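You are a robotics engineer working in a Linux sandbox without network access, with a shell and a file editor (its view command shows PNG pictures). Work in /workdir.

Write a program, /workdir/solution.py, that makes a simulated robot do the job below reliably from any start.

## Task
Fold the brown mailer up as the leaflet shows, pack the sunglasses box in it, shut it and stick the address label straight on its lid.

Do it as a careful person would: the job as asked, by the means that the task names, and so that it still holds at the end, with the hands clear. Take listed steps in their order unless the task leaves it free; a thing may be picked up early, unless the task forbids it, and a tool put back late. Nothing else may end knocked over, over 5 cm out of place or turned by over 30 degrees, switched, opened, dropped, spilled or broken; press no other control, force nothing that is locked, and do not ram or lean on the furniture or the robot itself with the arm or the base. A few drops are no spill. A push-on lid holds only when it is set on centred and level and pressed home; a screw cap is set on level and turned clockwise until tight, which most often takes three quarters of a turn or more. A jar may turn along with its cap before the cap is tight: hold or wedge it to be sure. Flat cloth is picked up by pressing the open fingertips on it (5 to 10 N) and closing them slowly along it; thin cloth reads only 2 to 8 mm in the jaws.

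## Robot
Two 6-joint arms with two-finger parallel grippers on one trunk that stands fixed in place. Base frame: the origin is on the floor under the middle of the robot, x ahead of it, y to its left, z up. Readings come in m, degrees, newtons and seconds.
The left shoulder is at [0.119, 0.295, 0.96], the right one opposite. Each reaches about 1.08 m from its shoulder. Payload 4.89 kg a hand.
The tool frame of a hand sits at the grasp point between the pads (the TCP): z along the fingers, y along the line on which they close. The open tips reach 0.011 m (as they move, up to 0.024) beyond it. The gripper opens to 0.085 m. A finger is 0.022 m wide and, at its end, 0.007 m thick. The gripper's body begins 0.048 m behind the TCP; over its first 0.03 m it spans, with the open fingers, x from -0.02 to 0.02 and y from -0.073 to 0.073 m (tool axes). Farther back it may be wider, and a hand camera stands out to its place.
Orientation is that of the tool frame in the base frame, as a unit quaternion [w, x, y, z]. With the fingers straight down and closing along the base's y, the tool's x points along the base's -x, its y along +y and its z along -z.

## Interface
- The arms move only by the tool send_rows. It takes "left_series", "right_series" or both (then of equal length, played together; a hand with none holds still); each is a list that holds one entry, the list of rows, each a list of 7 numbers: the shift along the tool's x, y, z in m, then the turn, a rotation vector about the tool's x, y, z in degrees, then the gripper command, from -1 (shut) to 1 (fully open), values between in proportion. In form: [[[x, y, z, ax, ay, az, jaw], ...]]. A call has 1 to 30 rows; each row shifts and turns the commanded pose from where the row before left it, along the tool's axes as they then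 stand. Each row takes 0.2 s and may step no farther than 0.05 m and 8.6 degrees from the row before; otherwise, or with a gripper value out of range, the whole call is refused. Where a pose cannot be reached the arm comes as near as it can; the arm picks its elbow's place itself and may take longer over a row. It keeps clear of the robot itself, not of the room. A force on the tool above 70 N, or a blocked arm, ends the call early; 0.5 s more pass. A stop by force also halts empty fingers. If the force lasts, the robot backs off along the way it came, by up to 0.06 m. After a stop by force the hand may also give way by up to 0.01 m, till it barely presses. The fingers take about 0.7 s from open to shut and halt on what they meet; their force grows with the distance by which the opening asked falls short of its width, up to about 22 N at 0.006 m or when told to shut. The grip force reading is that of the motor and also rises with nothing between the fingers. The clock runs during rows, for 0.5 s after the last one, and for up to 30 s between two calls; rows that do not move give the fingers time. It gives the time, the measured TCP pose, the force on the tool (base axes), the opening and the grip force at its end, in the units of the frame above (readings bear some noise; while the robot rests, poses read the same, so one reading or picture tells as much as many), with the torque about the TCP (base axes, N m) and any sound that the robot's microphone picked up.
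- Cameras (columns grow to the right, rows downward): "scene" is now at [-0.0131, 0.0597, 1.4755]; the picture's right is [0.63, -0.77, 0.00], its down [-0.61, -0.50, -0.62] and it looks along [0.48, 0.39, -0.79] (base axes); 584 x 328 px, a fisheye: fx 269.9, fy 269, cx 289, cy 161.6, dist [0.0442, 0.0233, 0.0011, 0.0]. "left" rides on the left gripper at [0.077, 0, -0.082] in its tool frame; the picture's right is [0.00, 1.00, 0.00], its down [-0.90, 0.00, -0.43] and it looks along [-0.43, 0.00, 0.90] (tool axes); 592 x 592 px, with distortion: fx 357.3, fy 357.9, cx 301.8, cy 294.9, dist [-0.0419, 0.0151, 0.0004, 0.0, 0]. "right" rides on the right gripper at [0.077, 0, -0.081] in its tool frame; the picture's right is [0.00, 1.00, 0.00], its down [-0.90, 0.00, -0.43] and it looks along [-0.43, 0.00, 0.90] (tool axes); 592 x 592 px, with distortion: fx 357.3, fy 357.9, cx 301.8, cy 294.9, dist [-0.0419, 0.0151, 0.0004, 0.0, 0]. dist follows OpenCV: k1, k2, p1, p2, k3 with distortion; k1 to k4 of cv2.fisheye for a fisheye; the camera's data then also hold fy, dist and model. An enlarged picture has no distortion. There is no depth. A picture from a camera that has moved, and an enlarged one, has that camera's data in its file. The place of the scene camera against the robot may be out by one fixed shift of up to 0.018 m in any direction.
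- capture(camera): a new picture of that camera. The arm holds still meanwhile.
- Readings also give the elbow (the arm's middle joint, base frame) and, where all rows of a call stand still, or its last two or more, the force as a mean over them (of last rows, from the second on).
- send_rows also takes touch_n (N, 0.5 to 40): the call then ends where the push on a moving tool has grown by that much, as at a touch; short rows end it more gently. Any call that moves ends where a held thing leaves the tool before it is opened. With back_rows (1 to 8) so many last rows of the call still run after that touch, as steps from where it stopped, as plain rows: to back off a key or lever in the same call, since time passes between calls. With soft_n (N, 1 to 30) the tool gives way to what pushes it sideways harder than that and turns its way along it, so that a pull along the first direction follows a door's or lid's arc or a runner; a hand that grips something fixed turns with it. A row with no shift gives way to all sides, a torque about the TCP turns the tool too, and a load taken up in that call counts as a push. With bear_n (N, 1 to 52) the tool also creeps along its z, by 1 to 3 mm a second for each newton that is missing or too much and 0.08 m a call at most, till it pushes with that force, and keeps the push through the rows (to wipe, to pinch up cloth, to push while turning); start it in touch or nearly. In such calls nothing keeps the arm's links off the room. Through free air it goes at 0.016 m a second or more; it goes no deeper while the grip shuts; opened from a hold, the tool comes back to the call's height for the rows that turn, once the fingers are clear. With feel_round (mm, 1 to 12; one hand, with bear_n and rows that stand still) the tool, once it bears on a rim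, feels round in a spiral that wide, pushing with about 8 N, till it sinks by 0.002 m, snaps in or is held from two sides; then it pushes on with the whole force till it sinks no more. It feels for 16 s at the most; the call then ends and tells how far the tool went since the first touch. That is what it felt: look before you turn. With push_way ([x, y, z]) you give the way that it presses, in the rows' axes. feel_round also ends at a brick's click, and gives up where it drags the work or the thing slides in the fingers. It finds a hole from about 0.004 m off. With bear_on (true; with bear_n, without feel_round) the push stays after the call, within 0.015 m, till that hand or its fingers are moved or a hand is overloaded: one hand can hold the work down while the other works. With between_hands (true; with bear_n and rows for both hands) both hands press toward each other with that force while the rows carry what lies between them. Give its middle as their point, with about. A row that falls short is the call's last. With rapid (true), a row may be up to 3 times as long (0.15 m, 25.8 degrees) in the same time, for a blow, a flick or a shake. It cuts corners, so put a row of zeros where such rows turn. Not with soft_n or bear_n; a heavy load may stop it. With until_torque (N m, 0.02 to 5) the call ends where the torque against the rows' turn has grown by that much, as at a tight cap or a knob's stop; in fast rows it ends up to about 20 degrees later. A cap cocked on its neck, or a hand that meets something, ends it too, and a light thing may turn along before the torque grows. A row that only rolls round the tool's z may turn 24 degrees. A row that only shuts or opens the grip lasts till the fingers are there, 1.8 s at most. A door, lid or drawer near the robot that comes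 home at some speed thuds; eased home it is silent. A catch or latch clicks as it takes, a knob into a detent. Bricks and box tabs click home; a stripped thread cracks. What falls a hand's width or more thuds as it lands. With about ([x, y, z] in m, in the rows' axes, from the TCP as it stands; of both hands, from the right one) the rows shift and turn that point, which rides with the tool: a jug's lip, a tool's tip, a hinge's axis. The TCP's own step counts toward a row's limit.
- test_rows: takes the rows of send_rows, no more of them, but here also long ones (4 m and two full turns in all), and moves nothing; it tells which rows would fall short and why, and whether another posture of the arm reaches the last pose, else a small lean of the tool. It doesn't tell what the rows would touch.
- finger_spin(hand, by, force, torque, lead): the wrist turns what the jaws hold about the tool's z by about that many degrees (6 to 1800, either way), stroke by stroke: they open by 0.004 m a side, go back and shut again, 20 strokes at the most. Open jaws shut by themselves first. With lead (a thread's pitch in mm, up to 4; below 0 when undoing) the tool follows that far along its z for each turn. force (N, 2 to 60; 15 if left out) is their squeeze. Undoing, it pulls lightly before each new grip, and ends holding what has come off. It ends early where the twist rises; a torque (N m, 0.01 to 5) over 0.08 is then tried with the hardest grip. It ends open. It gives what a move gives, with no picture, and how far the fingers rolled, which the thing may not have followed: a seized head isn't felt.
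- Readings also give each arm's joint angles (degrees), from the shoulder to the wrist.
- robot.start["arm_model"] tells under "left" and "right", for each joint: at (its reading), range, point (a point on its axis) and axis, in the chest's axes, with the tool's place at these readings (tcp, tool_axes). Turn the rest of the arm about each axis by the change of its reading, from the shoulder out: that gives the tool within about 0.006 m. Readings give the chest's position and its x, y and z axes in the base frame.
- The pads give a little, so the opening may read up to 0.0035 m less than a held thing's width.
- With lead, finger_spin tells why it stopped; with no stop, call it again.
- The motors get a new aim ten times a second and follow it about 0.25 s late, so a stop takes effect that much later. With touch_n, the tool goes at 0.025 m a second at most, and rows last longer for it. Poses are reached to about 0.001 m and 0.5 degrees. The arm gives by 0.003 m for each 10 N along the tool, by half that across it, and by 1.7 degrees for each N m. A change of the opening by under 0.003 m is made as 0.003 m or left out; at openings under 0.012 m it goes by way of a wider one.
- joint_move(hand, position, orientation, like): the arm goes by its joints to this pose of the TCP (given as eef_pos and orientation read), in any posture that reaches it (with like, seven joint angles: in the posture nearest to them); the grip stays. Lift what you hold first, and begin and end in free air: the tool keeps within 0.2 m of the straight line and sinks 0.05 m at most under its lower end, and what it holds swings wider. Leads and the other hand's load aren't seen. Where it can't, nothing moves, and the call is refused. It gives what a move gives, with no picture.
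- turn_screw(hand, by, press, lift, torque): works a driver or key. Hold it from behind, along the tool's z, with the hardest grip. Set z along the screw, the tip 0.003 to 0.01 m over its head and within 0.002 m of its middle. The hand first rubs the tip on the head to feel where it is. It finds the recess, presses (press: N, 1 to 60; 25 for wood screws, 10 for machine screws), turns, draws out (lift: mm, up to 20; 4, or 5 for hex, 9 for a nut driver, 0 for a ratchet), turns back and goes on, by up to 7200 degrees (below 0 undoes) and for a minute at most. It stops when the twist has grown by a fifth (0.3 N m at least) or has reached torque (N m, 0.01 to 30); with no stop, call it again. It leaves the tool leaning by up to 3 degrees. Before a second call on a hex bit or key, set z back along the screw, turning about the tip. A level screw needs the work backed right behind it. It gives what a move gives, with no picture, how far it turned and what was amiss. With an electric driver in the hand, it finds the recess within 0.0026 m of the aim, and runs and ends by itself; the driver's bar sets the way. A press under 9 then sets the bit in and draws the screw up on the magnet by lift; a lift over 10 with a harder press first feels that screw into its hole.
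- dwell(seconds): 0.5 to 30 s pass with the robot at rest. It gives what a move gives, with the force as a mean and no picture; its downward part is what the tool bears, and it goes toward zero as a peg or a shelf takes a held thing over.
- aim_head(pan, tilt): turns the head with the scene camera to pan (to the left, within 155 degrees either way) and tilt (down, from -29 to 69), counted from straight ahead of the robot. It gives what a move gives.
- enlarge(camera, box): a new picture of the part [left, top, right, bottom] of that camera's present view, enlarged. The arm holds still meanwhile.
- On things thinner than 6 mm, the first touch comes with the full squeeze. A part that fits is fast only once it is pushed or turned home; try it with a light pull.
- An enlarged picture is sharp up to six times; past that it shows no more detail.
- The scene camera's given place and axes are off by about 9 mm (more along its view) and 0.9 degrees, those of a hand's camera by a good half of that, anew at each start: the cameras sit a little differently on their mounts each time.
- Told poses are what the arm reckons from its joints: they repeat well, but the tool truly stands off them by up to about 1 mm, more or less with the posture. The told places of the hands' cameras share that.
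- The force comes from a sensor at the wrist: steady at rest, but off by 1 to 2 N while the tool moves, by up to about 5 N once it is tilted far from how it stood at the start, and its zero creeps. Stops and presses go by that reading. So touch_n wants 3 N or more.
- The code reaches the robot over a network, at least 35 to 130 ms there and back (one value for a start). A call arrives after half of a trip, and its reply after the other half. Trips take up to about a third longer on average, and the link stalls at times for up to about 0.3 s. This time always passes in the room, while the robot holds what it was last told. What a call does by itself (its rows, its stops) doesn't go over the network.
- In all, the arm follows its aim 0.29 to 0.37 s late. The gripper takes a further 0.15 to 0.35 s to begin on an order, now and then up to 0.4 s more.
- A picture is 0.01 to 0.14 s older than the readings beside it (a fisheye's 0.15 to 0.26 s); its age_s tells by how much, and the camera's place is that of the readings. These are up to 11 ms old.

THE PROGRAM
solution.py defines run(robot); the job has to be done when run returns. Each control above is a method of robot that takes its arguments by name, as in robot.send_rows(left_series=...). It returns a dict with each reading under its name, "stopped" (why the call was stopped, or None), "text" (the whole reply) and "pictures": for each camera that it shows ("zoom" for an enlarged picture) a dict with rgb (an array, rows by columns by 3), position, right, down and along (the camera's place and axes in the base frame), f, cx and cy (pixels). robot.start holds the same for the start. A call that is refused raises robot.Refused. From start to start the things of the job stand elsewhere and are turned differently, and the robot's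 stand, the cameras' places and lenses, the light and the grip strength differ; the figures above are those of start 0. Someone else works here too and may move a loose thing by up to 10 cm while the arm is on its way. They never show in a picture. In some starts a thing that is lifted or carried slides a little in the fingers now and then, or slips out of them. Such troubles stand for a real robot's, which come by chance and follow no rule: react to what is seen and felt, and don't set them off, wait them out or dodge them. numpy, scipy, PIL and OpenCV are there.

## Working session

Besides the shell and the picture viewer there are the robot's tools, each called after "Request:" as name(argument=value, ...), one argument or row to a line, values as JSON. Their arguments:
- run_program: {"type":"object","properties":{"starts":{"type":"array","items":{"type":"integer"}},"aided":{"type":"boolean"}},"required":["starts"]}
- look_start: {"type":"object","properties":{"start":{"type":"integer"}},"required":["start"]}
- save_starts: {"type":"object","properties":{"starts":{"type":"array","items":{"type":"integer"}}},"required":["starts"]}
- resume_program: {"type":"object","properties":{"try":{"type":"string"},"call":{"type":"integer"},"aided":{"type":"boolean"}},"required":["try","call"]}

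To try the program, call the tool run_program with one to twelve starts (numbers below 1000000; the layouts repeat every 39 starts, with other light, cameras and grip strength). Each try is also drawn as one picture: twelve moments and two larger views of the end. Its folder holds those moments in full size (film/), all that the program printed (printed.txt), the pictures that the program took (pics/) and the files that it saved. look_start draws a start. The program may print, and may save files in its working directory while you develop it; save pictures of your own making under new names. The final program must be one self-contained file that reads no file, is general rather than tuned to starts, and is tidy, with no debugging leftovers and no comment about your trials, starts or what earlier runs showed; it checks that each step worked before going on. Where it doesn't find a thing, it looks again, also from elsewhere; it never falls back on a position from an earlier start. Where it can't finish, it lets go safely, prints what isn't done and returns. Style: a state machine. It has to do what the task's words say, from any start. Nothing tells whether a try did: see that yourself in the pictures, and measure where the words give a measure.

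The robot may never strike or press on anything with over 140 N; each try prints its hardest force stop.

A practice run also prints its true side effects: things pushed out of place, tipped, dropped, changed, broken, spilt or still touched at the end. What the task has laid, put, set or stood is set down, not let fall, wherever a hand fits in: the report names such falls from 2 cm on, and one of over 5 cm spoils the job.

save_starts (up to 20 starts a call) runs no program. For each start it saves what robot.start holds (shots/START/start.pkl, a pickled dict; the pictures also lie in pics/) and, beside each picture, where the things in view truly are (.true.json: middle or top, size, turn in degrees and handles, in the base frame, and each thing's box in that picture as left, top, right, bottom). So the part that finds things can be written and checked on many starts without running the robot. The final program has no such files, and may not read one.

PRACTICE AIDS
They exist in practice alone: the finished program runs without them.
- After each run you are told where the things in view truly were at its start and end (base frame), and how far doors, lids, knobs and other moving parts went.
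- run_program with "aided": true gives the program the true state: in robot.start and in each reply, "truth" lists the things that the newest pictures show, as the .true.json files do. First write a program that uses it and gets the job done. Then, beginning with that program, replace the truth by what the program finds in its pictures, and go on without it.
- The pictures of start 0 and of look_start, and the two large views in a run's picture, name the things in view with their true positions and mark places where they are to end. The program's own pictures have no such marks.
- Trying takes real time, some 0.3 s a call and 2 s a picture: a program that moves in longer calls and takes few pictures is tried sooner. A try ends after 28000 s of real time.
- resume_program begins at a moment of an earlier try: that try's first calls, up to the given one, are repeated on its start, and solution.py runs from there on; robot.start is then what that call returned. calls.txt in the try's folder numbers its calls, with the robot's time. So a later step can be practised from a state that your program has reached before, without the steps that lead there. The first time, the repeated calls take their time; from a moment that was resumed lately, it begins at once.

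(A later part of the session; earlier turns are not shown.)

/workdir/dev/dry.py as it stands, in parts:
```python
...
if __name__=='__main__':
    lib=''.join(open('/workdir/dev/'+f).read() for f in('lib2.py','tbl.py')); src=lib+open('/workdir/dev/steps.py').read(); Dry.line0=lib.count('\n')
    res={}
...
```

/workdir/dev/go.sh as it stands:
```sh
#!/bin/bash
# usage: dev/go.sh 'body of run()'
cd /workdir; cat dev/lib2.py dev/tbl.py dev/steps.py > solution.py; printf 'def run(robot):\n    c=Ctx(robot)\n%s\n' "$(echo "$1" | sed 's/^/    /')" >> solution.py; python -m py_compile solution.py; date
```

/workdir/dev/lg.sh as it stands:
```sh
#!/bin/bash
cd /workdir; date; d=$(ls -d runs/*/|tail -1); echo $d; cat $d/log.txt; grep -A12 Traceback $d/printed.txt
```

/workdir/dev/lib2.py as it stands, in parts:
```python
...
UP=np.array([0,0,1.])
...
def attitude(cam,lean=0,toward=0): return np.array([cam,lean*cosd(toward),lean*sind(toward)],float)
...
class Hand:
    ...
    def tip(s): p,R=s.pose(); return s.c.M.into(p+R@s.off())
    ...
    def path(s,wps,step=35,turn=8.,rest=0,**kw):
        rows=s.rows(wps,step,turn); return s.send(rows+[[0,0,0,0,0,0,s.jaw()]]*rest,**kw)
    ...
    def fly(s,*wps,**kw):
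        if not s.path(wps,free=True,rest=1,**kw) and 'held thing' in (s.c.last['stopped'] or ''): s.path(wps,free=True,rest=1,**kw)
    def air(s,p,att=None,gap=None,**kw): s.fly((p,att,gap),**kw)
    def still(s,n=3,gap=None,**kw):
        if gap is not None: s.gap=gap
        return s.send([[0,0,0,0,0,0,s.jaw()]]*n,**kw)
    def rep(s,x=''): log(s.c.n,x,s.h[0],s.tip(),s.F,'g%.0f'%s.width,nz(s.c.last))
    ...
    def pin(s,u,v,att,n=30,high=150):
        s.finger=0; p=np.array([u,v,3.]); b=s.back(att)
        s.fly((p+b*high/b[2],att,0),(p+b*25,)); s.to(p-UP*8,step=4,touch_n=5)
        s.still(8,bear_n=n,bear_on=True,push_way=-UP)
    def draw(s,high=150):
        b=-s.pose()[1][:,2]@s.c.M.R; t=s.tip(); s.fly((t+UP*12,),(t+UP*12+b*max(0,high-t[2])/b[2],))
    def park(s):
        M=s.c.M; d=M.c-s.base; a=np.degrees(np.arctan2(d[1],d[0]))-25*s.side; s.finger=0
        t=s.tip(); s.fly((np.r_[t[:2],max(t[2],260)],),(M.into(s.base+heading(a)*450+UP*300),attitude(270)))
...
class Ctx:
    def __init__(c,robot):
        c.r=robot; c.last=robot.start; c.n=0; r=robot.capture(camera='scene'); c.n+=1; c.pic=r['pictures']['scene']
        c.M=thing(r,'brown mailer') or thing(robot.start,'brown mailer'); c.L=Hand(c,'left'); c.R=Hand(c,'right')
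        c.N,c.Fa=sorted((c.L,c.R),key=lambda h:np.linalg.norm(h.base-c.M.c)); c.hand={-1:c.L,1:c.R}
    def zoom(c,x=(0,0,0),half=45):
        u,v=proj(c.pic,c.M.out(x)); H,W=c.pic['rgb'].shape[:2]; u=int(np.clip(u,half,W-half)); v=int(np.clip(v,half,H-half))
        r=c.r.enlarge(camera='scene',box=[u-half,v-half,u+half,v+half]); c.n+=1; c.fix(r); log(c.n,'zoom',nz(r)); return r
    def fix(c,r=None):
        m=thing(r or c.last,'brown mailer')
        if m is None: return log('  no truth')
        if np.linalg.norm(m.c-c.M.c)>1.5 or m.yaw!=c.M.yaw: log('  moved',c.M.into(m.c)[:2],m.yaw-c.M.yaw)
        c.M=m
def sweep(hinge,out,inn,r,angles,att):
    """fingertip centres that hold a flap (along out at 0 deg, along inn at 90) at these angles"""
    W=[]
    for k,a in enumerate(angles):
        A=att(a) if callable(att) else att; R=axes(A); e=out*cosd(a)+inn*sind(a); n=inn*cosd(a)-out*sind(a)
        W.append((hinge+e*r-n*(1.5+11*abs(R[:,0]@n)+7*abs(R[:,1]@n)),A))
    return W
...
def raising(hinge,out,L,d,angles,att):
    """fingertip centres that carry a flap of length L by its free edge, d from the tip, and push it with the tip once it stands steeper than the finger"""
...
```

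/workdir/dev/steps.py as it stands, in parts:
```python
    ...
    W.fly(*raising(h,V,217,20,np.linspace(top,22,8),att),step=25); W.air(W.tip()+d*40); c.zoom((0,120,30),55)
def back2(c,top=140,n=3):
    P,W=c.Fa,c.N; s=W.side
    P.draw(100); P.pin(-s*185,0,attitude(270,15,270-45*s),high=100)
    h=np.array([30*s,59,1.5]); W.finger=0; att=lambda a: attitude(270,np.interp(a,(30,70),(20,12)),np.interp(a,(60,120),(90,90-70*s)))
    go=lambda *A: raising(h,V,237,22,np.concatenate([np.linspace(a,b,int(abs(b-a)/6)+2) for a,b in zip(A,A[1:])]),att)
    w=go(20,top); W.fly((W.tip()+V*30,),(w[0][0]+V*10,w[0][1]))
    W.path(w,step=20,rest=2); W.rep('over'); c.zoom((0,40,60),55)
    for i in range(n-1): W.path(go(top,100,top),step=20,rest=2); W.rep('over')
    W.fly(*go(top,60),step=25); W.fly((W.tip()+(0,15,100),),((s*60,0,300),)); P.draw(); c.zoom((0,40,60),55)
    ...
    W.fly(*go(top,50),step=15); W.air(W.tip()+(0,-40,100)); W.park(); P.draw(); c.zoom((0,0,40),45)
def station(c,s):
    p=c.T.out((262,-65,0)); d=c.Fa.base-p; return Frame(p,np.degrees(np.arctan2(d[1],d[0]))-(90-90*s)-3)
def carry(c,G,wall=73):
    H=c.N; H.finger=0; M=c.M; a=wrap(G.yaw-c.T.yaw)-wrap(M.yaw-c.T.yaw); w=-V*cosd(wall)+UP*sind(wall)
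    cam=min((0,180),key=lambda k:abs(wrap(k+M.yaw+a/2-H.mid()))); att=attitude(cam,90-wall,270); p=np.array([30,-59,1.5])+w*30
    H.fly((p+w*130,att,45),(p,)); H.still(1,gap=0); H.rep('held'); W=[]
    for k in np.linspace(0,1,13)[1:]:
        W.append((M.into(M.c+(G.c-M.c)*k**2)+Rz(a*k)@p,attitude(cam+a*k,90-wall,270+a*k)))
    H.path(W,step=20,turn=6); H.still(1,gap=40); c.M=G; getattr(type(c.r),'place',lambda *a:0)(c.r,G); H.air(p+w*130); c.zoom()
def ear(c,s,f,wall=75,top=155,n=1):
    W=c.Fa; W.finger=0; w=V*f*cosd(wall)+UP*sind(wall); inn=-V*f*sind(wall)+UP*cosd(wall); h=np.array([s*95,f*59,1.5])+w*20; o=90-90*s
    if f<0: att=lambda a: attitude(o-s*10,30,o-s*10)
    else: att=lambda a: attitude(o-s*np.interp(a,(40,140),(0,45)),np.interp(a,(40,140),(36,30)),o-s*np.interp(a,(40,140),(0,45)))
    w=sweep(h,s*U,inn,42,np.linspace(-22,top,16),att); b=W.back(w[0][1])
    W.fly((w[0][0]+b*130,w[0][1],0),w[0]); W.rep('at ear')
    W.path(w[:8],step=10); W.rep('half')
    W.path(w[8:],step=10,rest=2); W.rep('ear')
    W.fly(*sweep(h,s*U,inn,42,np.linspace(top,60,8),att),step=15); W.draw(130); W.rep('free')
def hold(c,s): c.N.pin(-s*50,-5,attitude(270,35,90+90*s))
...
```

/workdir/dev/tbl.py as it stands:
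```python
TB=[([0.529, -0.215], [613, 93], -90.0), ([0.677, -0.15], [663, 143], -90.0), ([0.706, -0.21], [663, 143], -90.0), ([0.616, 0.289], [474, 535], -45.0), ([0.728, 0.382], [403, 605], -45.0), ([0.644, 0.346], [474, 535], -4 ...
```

View /workdir/runs/021_start2/film.png

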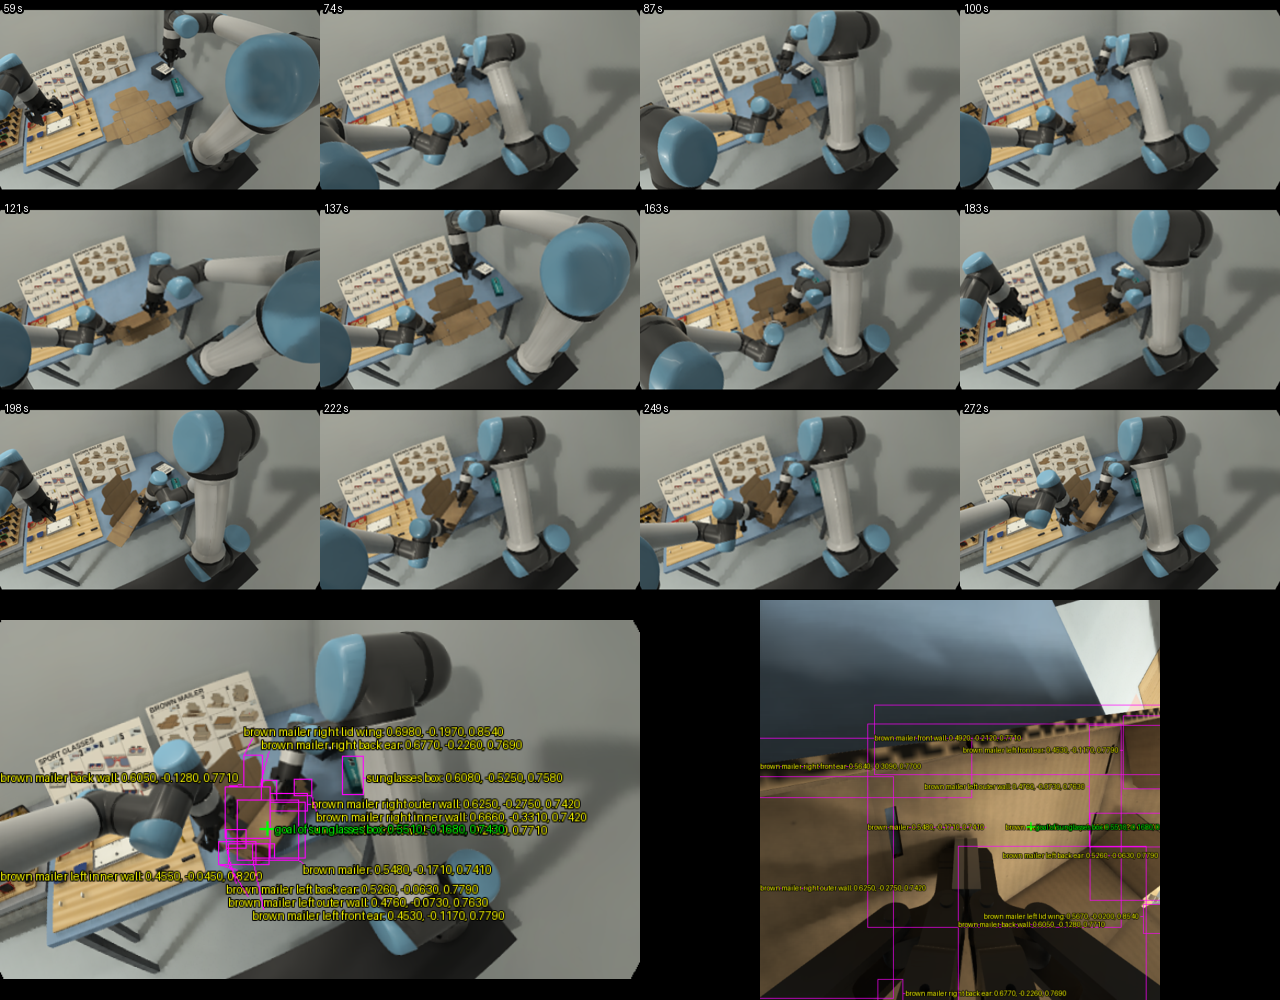

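View /workdir/runs/021_start2/pics/140_zoom.png

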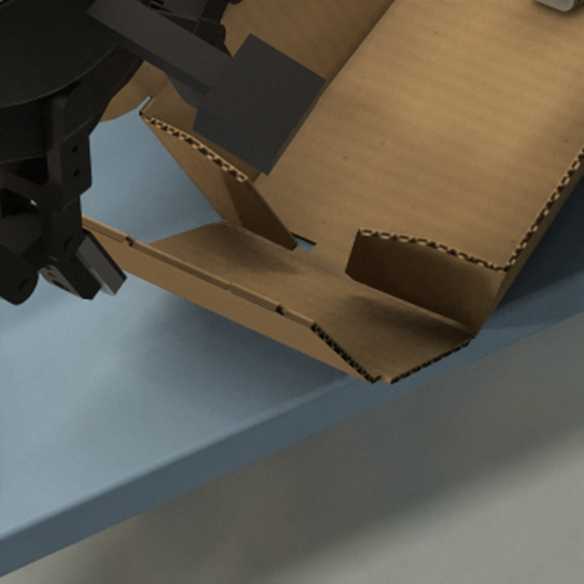

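```bash
cd /workdir
dev/go.sh "c.T=Frame((613,93),-90); s=-1; W=c.Fa; o=90-90*s; W.use(attitude(270),s*U); P=lambda u,z,l,g: ((s*u,0,z),attitude(270,l,o),g)
W.fly(P(215,130,30,50),P(215,90,50,50),P(190,35,55,50)); W.rep('start')
for w in (P(160,45,55,50),P(130,55,55,50),P(102,52,48,50),P(101,50,25,50),P(101,50,0,52),P(101,35,0,55),P(101,18,0,55)):
    W.path([w],step=6,turn=4,rest=1); W.rep(); 
    if w[0][2] in (52,50,18): c.zoom((s*90,0,40),25)
for g in (45,35,25,18,12,4):
    W.path([P(101,16,0,g)],rest=3); W.rep()
    if g in (35,18): c.zoom((s*90,0,40),25)
c.zoom((s*90,0,30),25); W.to(*P(112,16,0,35),rest=3); W.rep('open'); W.air((s*112,0,120)); c.zoom((s*90,0,30),25)"
```

```text
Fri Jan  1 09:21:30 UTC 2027
```

Request:
resume_program(
  try="runs/021_start2",
  call=107,
  aided=true,
)

```text
start 2: the program ran to its end; ended at 305 s after 26 calls; force stops 0; side effects: po mailer is still touched; picture: runs/022_start2/film.png
truly, at the start (base frame, m): brown mailer middle [0.529, -0.215, 0.741], turned -86.0 degrees; sunglasses box middle [0.608, -0.525, 0.758], turned -19.0 degrees; brown mailer inside top [0.533, -0.215, 0.743], turned -86.0 degrees; address label middle [0.771, -0.518, 0.815], turned -73.0 degrees; brown mailer right front ear middle [0.448, -0.341, 0.741], turned to -0.0 degrees (shut 90.0, open 0.0); brown mailer right inner wall middle [0.542, -0.414, 0.741], turned to 0.0 degrees (shut 90.0, open 0.0); brown mailer right wall top middle [0.539, -0.38, 0.741], turned to 0.0 degrees (shut 90.0, open 0.0); brown mailer right outer wall middle [0.537, -0.345, 0.741], turned to -0.0 degrees (shut 90.0, open 0.0); brown mailer left wall top middle [0.519, -0.05, 0.741], turned to 0.0 degrees (shut 90.0, open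 0.0); brown mailer left inner wall middle [0.517, -0.016, 0.741], turned to 0.0 degrees (shut 90.0, open 0.0); brown mailer left outer wall middle [0.521, -0.085, 0.741], turned to -0.0 degrees (shut 90.0, open 0.0); brown mailer left back ear middle [0.611, -0.089, 0.741], turned to 0.0 degrees (shut 90.0, open 0.0); ear grip middle [0.613, 0.093, 0.764], turned -90.0 degrees; brow pad middle [0.543, 0.093, 0.754], turned -90.0 degrees; brown mailer left front ear middle [0.433, -0.1, 0.741], turned to -0.0 degrees (shut 90.0, open 0.0); side shield middle [0.686, 0.093, 0.772], turned -90.0 degrees
truly, at the end (base frame, m): brown mailer middle [0.542, -0.161, 0.741], turned -54.0 degrees; sunglasses box middle [0.608, -0.525, 0.758], turned -19.0 degrees; brown mailer inside top [0.546, -0.159, 0.743], turned -54.0 degrees; brown mailer right outer wall middle [0.619, -0.266, 0.742], turned to 0.3 degrees (shut 90.0, open 0.0); brown mailer left inner wall middle [0.471, -0.064, 0.822], turned to 65.8 degrees (shut 90.0, open 0.0); brown mailer right front ear middle [0.559, -0.3, 0.77], turned to -1.2 degrees (shut 90.0, open 0.0); brown mailer right back ear middle [0.67, -0.218, 0.77], turned to -0.2 degrees (shut 90.0, open 0.0); brown mailer right wall top middle [0.64, -0.294, 0.742], turned to -0.0 degrees (shut 90.0, open 0.0); brown mailer left wall top middle [0.46, -0.05, 0.794], turned to 9.1 degrees (shut 90.0, open 0.0); brown mailer front wall middle [0.487, -0.202, 0.771], turned to 72.4 degrees (shut 90.0, open 0.0); brown mailer left lid wing middle [0.557, -0.013, 0.856], turned to 0.0 degrees (shut 90.0, open 0.0); brown mailer back wall middle [0.599, -0.12, 0.771], turned to 70.0 degrees (shut 90.0, open 0.0); brown mailer left back ear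 middle [0.52, -0.054, 0.779], turned to 79.4 degrees (shut 90.0, open 0.0); brown mailer left front ear middle [0.448, -0.107, 0.778], turned to 79.9 degrees (shut 90.0, open 0.0); brown mailer left outer wall middle [0.473, -0.066, 0.767], turned to 52.3 degrees (shut 90.0, open 0.0); brown mailer right inner wall middle [0.66, -0.322, 0.742], turned to -0.0 degrees (shut 90.0, open 0.0)
truly, parts that move: brown mailer right front ear turns from 90 (shut) to 0 (open) degrees: -0 at the start, -1.2 to -0 on the way, -1.2 at the end; brown mailer right inner wall turns from 90 (shut) to 0 (open) degrees: 0 at the start, 0 to 0 on the way, -0 at the end; brown mailer right wall top turns from 90 (shut) to 0 (open) degrees: 0 at the start, 0 to 0 on the way, -0 at the end; brown mailer right outer wall turns from 90 (shut) to 0 (open) degrees: -0 at the start, -0 to 0.6 on the way, 0.3 at the end; brown mailer left wall top turns from 90 (shut) to 0 (open) degrees: 0 at the start, -0.5 to 21.2 on the way, 9.1 at the end; brown mailer left inner wall turns from 90 (shut) to 0 (open) degrees: 0 at the start, -0.1 to 111 on the way, 65.8 at the end; brown mailer left outer wall turns from 90 (shut) to 0 (open) degrees: -0 at the start, -0 to 95 on the way, 52.3 at the end; brown mailer left back ear turns from 90 (shut) to 0 (open) degrees: 0 at the start, -0.2 to 151.3 on the way, 79.4 at the end
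```

```bash
cd /workdir; dev/lg.sh; cat > dev/mont.py <<'E'
import sys,glob,cv2,numpy as np
d=sorted(glob.glob('/workdir/runs/*/'))[-1] if len(sys.argv)<2 or sys.argv[1]=='-' else sys.argv[1]+'/'
pat=sys.argv[2] if len(sys.argv)>2 else '*zoom'
fs=sorted(glob.glob(d+'pics/'+pat+'.png')); sl=eval(sys.argv[3]) if len(sys.argv)>3 else slice(None)
fs=[fs[i] for i in sl] if isinstance(sl,(list,tuple)) else fs[sl]
n=len(fs); k=min(n,4 if n>6 else 3); S=1200//max(k,2); im=np.zeros((-(-n//k)*S,k*S,3),np.uint8)
for i,f in enumerate(fs):
    a=cv2.imread(f); z=S/max(a.shape[:2]); a=cv2.resize(a,None,fx=z,fy=z,interpolation=cv2.INTER_AREA); cv2.putText(a,f.split('/')[-1][:-4],(4,14),0,.5,(0,255,255),1)
    im[i//k*S:i//k*S+a.shape[0],i%k*S:i%k*S+a.shape[1]]=a[:S,:S]
cv2.imwrite('/tmp/m.png',im); print(n,'pictures')
E
python dev/mont.py
```

```text
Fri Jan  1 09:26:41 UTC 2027
runs/022_start2/
2 start l [-190.3   -0.9   35.1] [-2.7  1.9 -1.1] g50 bw=67 fw=70 lbe=79 lfe=80 liw=32 low=43 lwt=1 rfe=-1
3  l [-160.     0.2   44.6] [-2.9  2.2 -1.1] g50 bw=67 fw=70 lbe=79 lfe=80 liw=32 low=63 lwt=1 rfe=-1
4  l [-129.8    0.3   54.8] [-3.3  1.7 -0.8] g50 bw=67 fw=70 lbe=84 lfe=85 liw=36 low=79 lwt=2 rfe=-1
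5  l [-101.9   -0.    52. ] [-3.6  2.1 -1.1] g50 bw=67 fw=70 lbe=94 lfe=95 liw=49 low=92 lwt=7 rfe=-1
6 zoom bw=67 fw=70 lbe=94 lfe=95 liw=48 low=92 lwt=7 rfe=-1
7  l [-101.1    0.2   50.6] [-1.8 -0.1  2. ] g50 bw=67 fw=70 lbe=103 lfe=105 liw=71 low=95 lwt=13 rfe=-1
8 zoom bw=67 fw=70 lbe=103 lfe=105 liw=71 low=95 lwt=13 rfe=-1
9  l [-100.7    0.9   50.1] [-1.   1.   1.3] g50 bw=67 fw=70 lbe=97 lfe=98 liw=102 low=93 lwt=12 rfe=-1
10 zoom bw=67 fw=70 lbe=97 lfe=98 liw=102 low=93 lwt=12 rfe=-1
11  l [-99.2   0.4  37.6] [-0.  -0.2  6.8] g55 bw=67 fw=70 lbe=94 lfe=94 liw=110 low=92 lwt=12 rfe=-1
12  l [-97.3   0.3  31.4] [-3.2 -0.4 30.1] g60 bw=68 fw=70 lbe=94 lfe=94 liw=109 low=92 lwt=16 rfe=-1
13 zoom bw=68 fw=70 lbe=94 lfe=94 liw=109 low=92 lwt=16 rfe=-1
14  l [-96.4   0.3  30.9] [-3.  -0.8 34. ] g51 bw=68 fw=70 lbe=91 lfe=91 liw=110 low=90 lwt=17 rfe=-1
15  l [-91.8   0.3  29.9] [14.7 -2.3 26.5] g51 bw=68 fw=71 lbe=89 lfe=90 liw=110 low=90 lwt=18 rfe=-1
16 zoom bw=68 fw=71 lbe=89 lfe=90 liw=110 low=90 lwt=18 rfe=-1
17  l [-89.1   0.4  29.6] [22.  -1.5 24.9] g50 bw=68 fw=71 lbe=89 lfe=90 liw=110 low=90 lwt=19 rfe=-1 row=1
18  l [-88.1   0.5  29.7] [25.  -1.3 23.5] g48 bw=69 fw=71 lbe=89 lfe=90 liw=110 low=90 lwt=19 rfe=-1 row=1
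  moved [-3.6  0.1] 0.0
19 zoom bw=69 fw=71 lbe=89 lfe=90 liw=110 low=90 lwt=19 rfe=-1 row=1
20  l [-86.    0.4  30.5] [30.  -0.8 24.7] g47 bw=69 fw=72 lbe=89 lfe=90 liw=110 low=90 lwt=20 rfe=-1 row=1
21  l [-85.3   0.9  31.1] [33.6  0.3 23.5] g45 bw=70 fw=72 lbe=89 lfe=90 liw=111 low=90 lwt=20 rfe=-1
  moved [-6.6  1.1] 0.0
22 zoom bw=70 fw=72 lbe=89 lfe=90 liw=111 low=90 lwt=20 rfe=-1
23 open l [-95.6   0.   31. ] [35.3 -2.6 25.2] g45 bw=70 fw=72 lbe=89 lfe=90 liw=111 low=90 lwt=21 rfe=-1
26 zoom bw=70 fw=72 lbe=79 lfe=80 liw=66 low=52 lwt=9 rfe=-1
9 pictures
```

View /tmp/m.png

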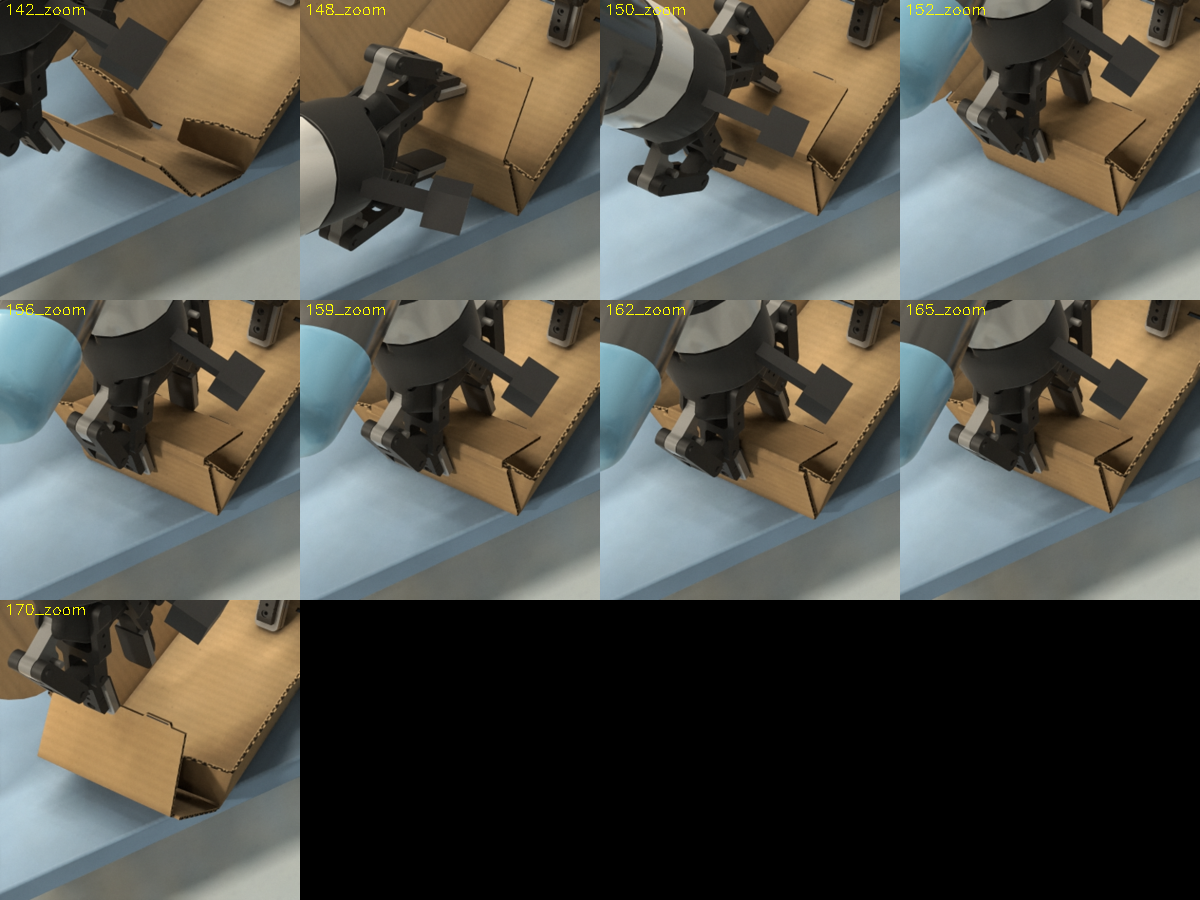

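```bash
cd /workdir
dev/go.sh "c.T=Frame((613,93),-90); s=-1; W=c.Fa; o=90-90*s; W.use(attitude(270),s*U); P=lambda u,z,l,g: ((s*u,0,z),attitude(270,l,o),g)
W.fly(P(215,130,30,50),P(215,90,50,50),P(190,35,55,50)); W.rep('start')
W.path([P(160,45,55,50),P(130,55,55,50),P(102,52,48,46),P(101,52,25,42)],step=8,turn=5,rest=2); W.rep()
for w in (P(101,55,0,38),P(101,45,0,33),P(101,41,0,29),P(101,39,0,25),P(101,37,0,21),P(101,36,0,17),P(101,36,0,13),P(101,36,0,4)):
    W.path([w],step=6,turn=4,rest=3); W.rep(); 
    if w[2] in (29,21,4): c.zoom((s*90,0,40),20)
W.to(*P(110,36,0,30),rest=3); W.rep('open'); W.air((s*110,0,120)); c.zoom((s*90,0,30),20)"
```

```text
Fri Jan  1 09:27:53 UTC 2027
```

Request:
resume_program(
  try="runs/021_start2",
  call=107,
  aided=true,
)

```text
start 2: the program ran to its end; ended at 298 s after 17 calls; force stops 0; side effects: po mailer is still touched; picture: runs/023_start2/film.png
truly, at the start (base frame, m): brown mailer middle [0.529, -0.215, 0.741], turned -86.0 degrees; sunglasses box middle [0.608, -0.525, 0.758], turned -19.0 degrees; brown mailer inside top [0.533, -0.215, 0.743], turned -86.0 degrees; address label middle [0.771, -0.518, 0.815], turned -73.0 degrees; brown mailer right front ear middle [0.448, -0.341, 0.741], turned to -0.0 degrees (shut 90.0, open 0.0); brown mailer right inner wall middle [0.542, -0.414, 0.741], turned to 0.0 degrees (shut 90.0, open 0.0); brown mailer right wall top middle [0.539, -0.38, 0.741], turned to 0.0 degrees (shut 90.0, open 0.0); brown mailer right outer wall middle [0.537, -0.345, 0.741], turned to -0.0 degrees (shut 90.0, open 0.0); brown mailer left wall top middle [0.519, -0.05, 0.741], turned to 0.0 degrees (shut 90.0, open 0.0); brown mailer left inner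 wall middle [0.517, -0.016, 0.741], turned to 0.0 degrees (shut 90.0, open 0.0); brown mailer left outer wall middle [0.521, -0.085, 0.741], turned to -0.0 degrees (shut 90.0, open 0.0); brown mailer left back ear middle [0.611, -0.089, 0.741], turned to 0.0 degrees (shut 90.0, open 0.0); ear grip middle [0.613, 0.093, 0.764], turned -90.0 degrees; brow pad middle [0.543, 0.093, 0.754], turned -90.0 degrees; brown mailer left front ear middle [0.433, -0.1, 0.741], turned to -0.0 degrees (shut 90.0, open 0.0); side shield middle [0.686, 0.093, 0.772], turned -90.0 degrees
truly, at the end (base frame, m): brown mailer middle [0.547, -0.169, 0.741], turned -54.0 degrees; sunglasses box middle [0.608, -0.525, 0.758], turned -19.0 degrees; brown mailer inside top [0.55, -0.167, 0.743], turned -54.0 degrees; brown mailer right outer wall middle [0.624, -0.274, 0.742], turned to 0.3 degrees (shut 90.0, open 0.0); brown mailer left inner wall middle [0.473, -0.068, 0.822], turned to 66.7 degrees (shut 90.0, open 0.0); brown mailer right front ear middle [0.563, -0.308, 0.77], turned to -1.2 degrees (shut 90.0, open 0.0); brown mailer right back ear middle [0.675, -0.226, 0.77], turned to -0.2 degrees (shut 90.0, open 0.0); brown mailer front wall middle [0.491, -0.21, 0.771], turned to 71.3 degrees (shut 90.0, open 0.0); brown mailer left wall top middle [0.464, -0.056, 0.793], turned to 4.1 degrees (shut 90.0, open 0.0); brown mailer back wall middle [0.604, -0.128, 0.771], turned to 69.2 degrees (shut 90.0, open 0.0); brown mailer left lid wing middle [0.563, -0.02, 0.855], turned to 0.0 degrees (shut 90.0, open 0.0); brown mailer left back ear middle [0.525, -0.062, 0.779], turned to 79.4 degrees (shut 90.0, open 0.0); brown mailer left front ear middle [0.453, -0.115, 0.778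], turned to 79.9 degrees (shut 90.0, open 0.0); brown mailer left outer wall middle [0.477, -0.074, 0.766], turned to 51.1 degrees (shut 90.0, open 0.0); brown mailer right inner wall middle [0.665, -0.33, 0.742], turned to -0.0 degrees (shut 90.0, open 0.0); brown mailer lid middle [0.628, -0.11, 0.854], turned to 0.9 degrees (shut 90.0, open 0.0)
truly, parts that move: brown mailer right front ear turns from 90 (shut) to 0 (open) degrees: -0 at the start, -1.2 to -0 on the way, -1.2 at the end; brown mailer right inner wall turns from 90 (shut) to 0 (open) degrees: 0 at the start, 0 to 0 on the way, -0 at the end; brown mailer right wall top turns from 90 (shut) to 0 (open) degrees: 0 at the start, 0 to 0 on the way, 0 at the end; brown mailer right outer wall turns from 90 (shut) to 0 (open) degrees: -0 at the start, -0 to 0.5 on the way, 0.3 at the end; brown mailer left wall top turns from 90 (shut) to 0 (open) degrees: 0 at the start, 0 to 17.2 on the way, 4.1 at the end; brown mailer left inner wall turns from 90 (shut) to 0 (open) degrees: 0 at the start, 0 to 113.1 on the way, 66.7 at the end; brown mailer left outer wall turns from 90 (shut) to 0 (open) degrees: -0 at the start, -0 to 93.8 on the way, 51.1 at the end; brown mailer left back ear turns from 90 (shut) to 0 (open) degrees: 0 at the start, 0 to 99.5 on the way, 79.4 at the end
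```

```bash
cd /workdir; dev/lg.sh; python dev/mont.py - '*zoom' 'slice(1,None)'
```

```text
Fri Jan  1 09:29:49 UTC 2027
runs/023_start2/
2 start l [-189.7   -0.8   35.2] [-2.9  1.9 -1. ] g50 bw=67 fw=70 lbe=79 lfe=80 liw=32 low=44 lwt=1 rfe=-1
3  l [-101.5    0.    53.3] [-1.8  0.9  1.7] g42 bw=67 fw=70 lbe=100 lfe=101 liw=74 low=94 lwt=13 lid=1 rfe=-1
4  l [-100.4    0.    55.3] [-0.5 -0.5  1.4] g38 bw=67 fw=70 lbe=94 lfe=93 liw=103 low=91 lwt=12 lid=1 rfe=-1
5  l [-99.    0.5  50. ] [ 0.4 -1.4 11.8] g35 bw=68 fw=70 lbe=90 lfe=90 liw=112 low=90 lwt=12 lid=1 rfe=-1
6  l [-97.6   0.5  49.7] [ 2.   0.3 17.5] g34 bw=68 fw=70 lbe=90 lfe=90 liw=113 low=90 lwt=12 lid=1 rfe=-1
7 zoom bw=68 fw=70 lbe=90 lfe=90 liw=113 low=90 lwt=12 lid=1 rfe=-1
8  l [-96.2   0.5  49.5] [ 5.2 -0.9 21.1] g32 bw=68 fw=71 lbe=90 lfe=90 liw=113 low=90 lwt=12 lid=1 rfe=-1
9  l [-94.5   0.5  49.4] [ 8.6 -2.4 24. ] g32 bw=68 fw=71 lbe=90 lfe=90 liw=113 low=90 lwt=12 lid=1 rfe=-1
10 zoom bw=68 fw=71 lbe=90 lfe=90 liw=113 low=90 lwt=12 lid=1 rfe=-1
11  l [-92.8   0.4  49.5] [12.2 -1.1 24.4] g31 bw=68 fw=71 lbe=90 lfe=90 liw=113 low=90 lwt=13 lid=1 rfe=-1
12  l [-91.2   0.5  49.6] [17.8 -1.4 23.8] g30 bw=68 fw=71 lbe=89 lfe=90 liw=113 low=90 lwt=13 lid=1 rfe=-1
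13  l [-89.    0.6  50.4] [25.8 -1.2 23.2] g29 bw=69 fw=71 lbe=89 lfe=90 liw=113 low=90 lwt=14 lid=1 rfe=-1
  moved [-2.2  0.4] 0.0
14 zoom bw=69 fw=71 lbe=89 lfe=90 liw=113 low=90 lwt=14 lid=1 rfe=-1
15 open l [-102.     0.4   50.2] [12.5 -0.8 26.8] g32 bw=69 fw=71 lbe=89 lfe=90 liw=110 low=90 lwt=17 lid=1 rfe=-1
17 zoom bw=69 fw=71 lbe=79 lfe=80 liw=67 low=51 lwt=4 lid=1 rfe=-1
4 pictures
```

View /tmp/m.png

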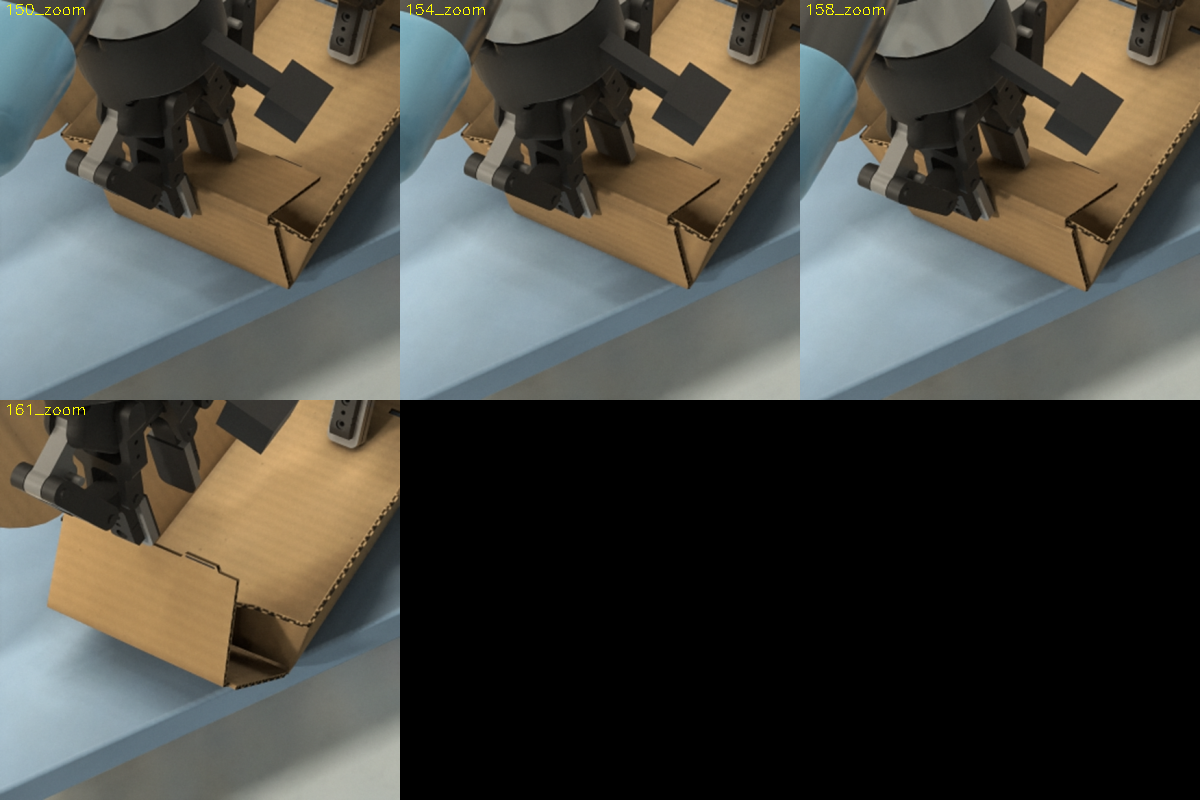

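```bash
cd /workdir
python - <<'E'
s=open('dev/steps.py').read()
a=s.index('def back2'); b=s.index('def station')
s=s[:a]+'''def arc(*A,step=8): return np.concatenate([np.linspace(a,b,int(abs(b-a)/step)+2) for a,b in zip(A,A[1:])])
def back2(c,top=166,n=3,wait=8):
    P,W=c.Fa,c.N; s=W.side
    P.draw(100); P.pin(-s*185,0,attitude(270,15,270-45*s),high=100)
    h=np.array([30*s,59,1.5]); W.finger=0; att=lambda a: attitude(270,np.interp(a,(30,70),(20,14)),np.interp(a,(60,120),(90,90-50*s)))
    w=raising(h,V,237,22,arc(20,125,step=6),att); W.fly((W.tip()+V*30,),(w[0][0]+V*10,w[0][1]))
    go=lambda r,*A: sweep(h,V,UP,r,arc(*A),att)
    W.path(w+go(120,135,135)+go(48,135,135),step=20,rest=2); W.rep('slid'); c.zoom((0,40,40),40)
    for i in range(n):
        W.path(go(48,135,top),step=6,rest=2); W.rep('over'); c.zoom((0,40,30),30); W.still(5*wait); W.path(go(48,top,125),step=10,rest=1)
    W.path(go(215,125,125)+raising(h,V,237,22,arc(125,70),att),step=25); W.fly((W.tip()+(0,15,60),),((s*60,0,330),)); P.draw(); c.zoom((0,40,60),55)
def front(c,top=166,n=3,wait=8):
    P,W=c.N,c.Fa; s=P.side; W.finger=0; to=270-15*s; att=attitude(to+180,40,to); h=np.array([-s*45,-59,1.5])
    go=lambda *A: raising(h,-V,63,16,arc(*A,step=10),att)
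    w=go(0,top); q=w[0][0]-UP*10
    W.air(q+(-s*60,-40,170),att,0)
    P.pin(s*80,22,attitude(270,40,90-95*s)); c.fix()
    W.fly((q+(0,-30,60),),(q+(0,-30,0),),(q,)); W.rep('under'); c.fix()
    W.path(w,step=10,rest=2); W.rep('over'); c.zoom((0,-40,20),35)
    for i in range(n):
        W.still(5*wait); W.path(go(top,80),step=10,rest=2); W.rep('rest')
        if i<n-1: W.path(go(80,top),step=10,rest=2); W.rep('over')
    W.fly(*go(80,60),step=15); W.air(W.tip()+(0,-40,100)); W.park(); P.draw(); c.zoom((0,0,40),45)
'''+s[b:]
s=s.replace("def carry(c,G,wall=73)","def carry(c,G,wall=90)").replace("def ear(c,s,f,wall=75,","def ear(c,s,f,wall=88,")
open('dev/steps.py','w').write(s)
E
python dev/dry.py 'back1(c); back2(c); front(c)'
dev/go.sh "c.T=Frame((613,93),-90); back2(c); log('BACK2',c.n); front(c); log('FRONT',c.n)"
```

```text
calls 68 time 185
back1:27r label -10(2,8,31+)
back1:29r label -10(2,8,31+)
back1:31r label 5(2,8,31+)
front:49r wall -54(8,31,2+)
front:50l slab 9(8,31,2+)
front:51l slab 17(2,8,31+)
front:55r wall -55(8,31,2+)
back1:32r wall 19(8,31)
back2:38r wall 18(8,31)
front:49l self 16(22); elbow 2(22)
front:55l elbow 3(22); self 17(22)
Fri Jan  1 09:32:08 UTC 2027
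```

```bash
cd /workdir; sed -i 's/P.pin(s\*80,22,attitude(270,40,90-95\*s))/P.pin(s*65,27,attitude(270,23,270+38*s))/' dev/steps.py; python dev/dry.py 'back1(c); back2(c); front(c)' | grep front
dev/go.sh "c.T=Frame((613,93),-90); back2(c); log('BACK2',c.n); front(c); log('FRONT',c.n)"
```

```text
front:50l slab 9(8,31,2+)
front:51l slab 17(2,8,31+)
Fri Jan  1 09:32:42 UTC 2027
```

Request:
resume_program(
  try="runs/020_start2",
  call=43,
  aided=true,
)

```text
start 2: the program ran to its end; ended at 252 s after 52 calls; force stops 0; side effects: none; picture: runs/024_start2/film.png
truly, at the start (base frame, m): brown mailer middle [0.529, -0.215, 0.741], turned -86.0 degrees; sunglasses box middle [0.608, -0.525, 0.758], turned -19.0 degrees; brown mailer inside top [0.533, -0.215, 0.743], turned -86.0 degrees; address label middle [0.771, -0.518, 0.815], turned -73.0 degrees; brown mailer right front ear middle [0.448, -0.341, 0.741], turned to -0.0 degrees (shut 90.0, open 0.0); brown mailer right inner wall middle [0.542, -0.414, 0.741], turned to 0.0 degrees (shut 90.0, open 0.0); brown mailer right wall top middle [0.539, -0.38, 0.741], turned to 0.0 degrees (shut 90.0, open 0.0); brown mailer right outer wall middle [0.537, -0.345, 0.741], turned to -0.0 degrees (shut 90.0, open 0.0); brown mailer left wall top middle [0.519, -0.05, 0.741], turned to 0.0 degrees (shut 90.0, open 0.0); brown mailer left inner wall middle [0.517, -0.016, 0.741], turned to 0.0 degrees (shut 90.0, open 0.0); brown mailer left outer wall middle [0.521, -0.085, 0.741], turned to -0.0 degrees (shut 90.0, open 0.0); brown mailer left back ear middle [0.611, -0.089, 0.741], turned to 0.0 degrees (shut 90.0, open 0.0); ear grip middle [0.613, 0.093, 0.764], turned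 -90.0 degrees; brow pad middle [0.543, 0.093, 0.754], turned -90.0 degrees; brown mailer left front ear middle [0.433, -0.1, 0.741], turned to -0.0 degrees (shut 90.0, open 0.0); side shield middle [0.686, 0.093, 0.772], turned -90.0 degrees
truly, at the end (base frame, m): brown mailer middle [0.477, -0.184, 0.741], turned -93.0 degrees; sunglasses box middle [0.608, -0.525, 0.758], turned -19.0 degrees; brown mailer inside top [0.481, -0.184, 0.743], turned -93.0 degrees; address label middle [0.771, -0.518, 0.815], turned -73.0 degrees; brown mailer right lid wing middle [0.516, -0.297, 0.862], turned to -0.1 degrees (shut 90.0, open 0.0); brown mailer tuck flap middle [0.511, -0.186, 0.946], turned to 1.1 degrees (shut 90.0, open 0.0); brown mailer lid middle [0.522, -0.186, 0.861], turned to 1.0 degrees (shut 90.0, open 0.0); brown mailer right front ear middle [0.399, -0.296, 0.772], turned to -33.7 degrees (shut 90.0, open 0.0); brown mailer right back ear middle [0.544, -0.302, 0.773], turned to -42.3 degrees (shut 90.0, open 0.0); brown mailer right outer wall middle [0.47, -0.314, 0.742], turned to 0.0 degrees (shut 90.0, open 0.0); brown mailer front wall middle [0.42, -0.181, 0.773], turned to 93.0 degrees (shut 90.0, open 0.0); brown mailer right wall top middle [0.468, -0.348, 0.742], turned to 0.0 degrees (shut 90.0, open 0.0); brown mailer right inner wall middle [0.466, -0.383, 0.742], turned to -0.0 degrees (shut 90.0, open 0.0); brown mailer back wall middle [0.533, -0.187, 0.773], turned to 96.2 degrees (shut 90.0, open 0.0); brown mailer left lid wing middle [0.528, -0.076, 0.862], turned to 0.0 degrees (shut 90.0, open 0.0); brown mailer left front ear middle [0.412, -0.063, 0.772], turned to -33.7 degrees (shut 90.0, open 0.0)
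truly, parts that move: brown mailer right front ear turns from 90 (shut) to 0 (open) degrees: -0 at the start, -60.7 to -0 on the way, -33.7 at the end; brown mailer right inner wall turns from 90 (shut) to 0 (open) degrees: 0 at the start, 0 to 0 on the way, -0 at the end; brown mailer right wall top turns from 90 (shut) to 0 (open) degrees: 0 at the start, 0 to 0 on the way, 0 at the end; brown mailer right outer wall turns from 90 (shut) to 0 (open) degrees: -0 at the start, -0 to 0.1 on the way, 0 at the end; brown mailer left wall top turns from 90 (shut) to 0 (open) degrees: 0 at the start, -0.5 to 0 on the way, -0.5 at the end; brown mailer left inner wall turns from 90 (shut) to 0 (open) degrees: 0 at the start, 0 to 0.6 on the way, 0.4 at the end; brown mailer left outer wall turns from 90 (shut) to 0 (open) degrees: -0 at the start, -0 to 0.1 on the way, 0.1 at the end; brown mailer left back ear turns from 90 (shut) to 0 (open) degrees: 0 at the start, -74.2 to 0 on the way, -42.3 at the end
```

```bash
cd /workdir; dev/lg.sh; python dev/mont.py
```

```text
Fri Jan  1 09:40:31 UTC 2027
runs/024_start2/
8 slid r [31.  31.9 41.7] [0.1 1.5 1.7] g0 bw=133 lid=1
9 zoom bw=133 lid=1
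10 over r [31.  20.2 30.5] [ 2.5  9.9 35.2] g0 bw=148 lbe=-22 lid=1 rbe=-22
  moved [ 1. -2.] -1.0
11 zoom bw=148 lbe=-23 lid=1 rbe=-23
15 over r [30.2 16.3 21.7] [-1.9  4.9 14.8] g0 bw=158 lbe=-60 lid=1 rbe=-60
16 zoom bw=159 lbe=-63 lid=1 rbe=-63
20 over r [30.1 15.9 21. ] [-1.4  5.3 13.1] g0 bw=159 lbe=-63 lid=1 rbe=-63
21 zoom bw=160 lbe=-66 lid=1 rbe=-66
  moved [-0. -2.] -1.0
28 zoom lbe=-42 lid=2 tuck=1
BACK2 28
33 under l [ -44.4 -121.1  -29.7] [-2.3 -0.5 -0.1] g0 bw=96 fw=-1 lid=1 rbe=-42
34 over l [-44.2 -18.1  28.7] [-3.8 -9.2 17.7] g0 bw=96 fw=146 lfe=-24 lid=1 rbe=-42 rfe=-24
  moved [-1.1  3. ] -1.0
35 zoom bw=96 fw=146 lfe=-26 lid=1 rbe=-42 rfe=-26
38 rest l [-45.  -79.7  45.7] [-1.9  0.7 -0.4] g0 bw=96 fw=89 lfe=-20 lid=1 rbe=-42 rfe=-20
39 over l [-44.5 -18.2  26.1] [-1.8 -9.  14. ] g0 bw=96 fw=151 lbe=-42 lfe=-45 lid=1 rbe=-42 rfe=-45
42 rest l [-45.2 -79.7  45.8] [-2.4  0.1 -0.6] g0 bw=96 fw=93 lfe=-33 lid=1 rbe=-42 rfe=-33
43 over l [-44.8 -17.5  24. ] [-2.9 -6.5  9.4] g0 bw=96 fw=155 lbe=-42 lfe=-58 lid=1 rbe=-42 rfe=-58
46 rest l [-45.2 -80.3  45.5] [-2.   0.1 -0.8] g0 bw=96 fw=93 lfe=-34 lid=1 rbe=-42 rfe=-34
  moved [1. 1.] -1.0
52 zoom bw=96 fw=93 lfe=-34 lid=1 rbe=-42 rfe=-34 tuck=1
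FRONT 52
8 pictures
```

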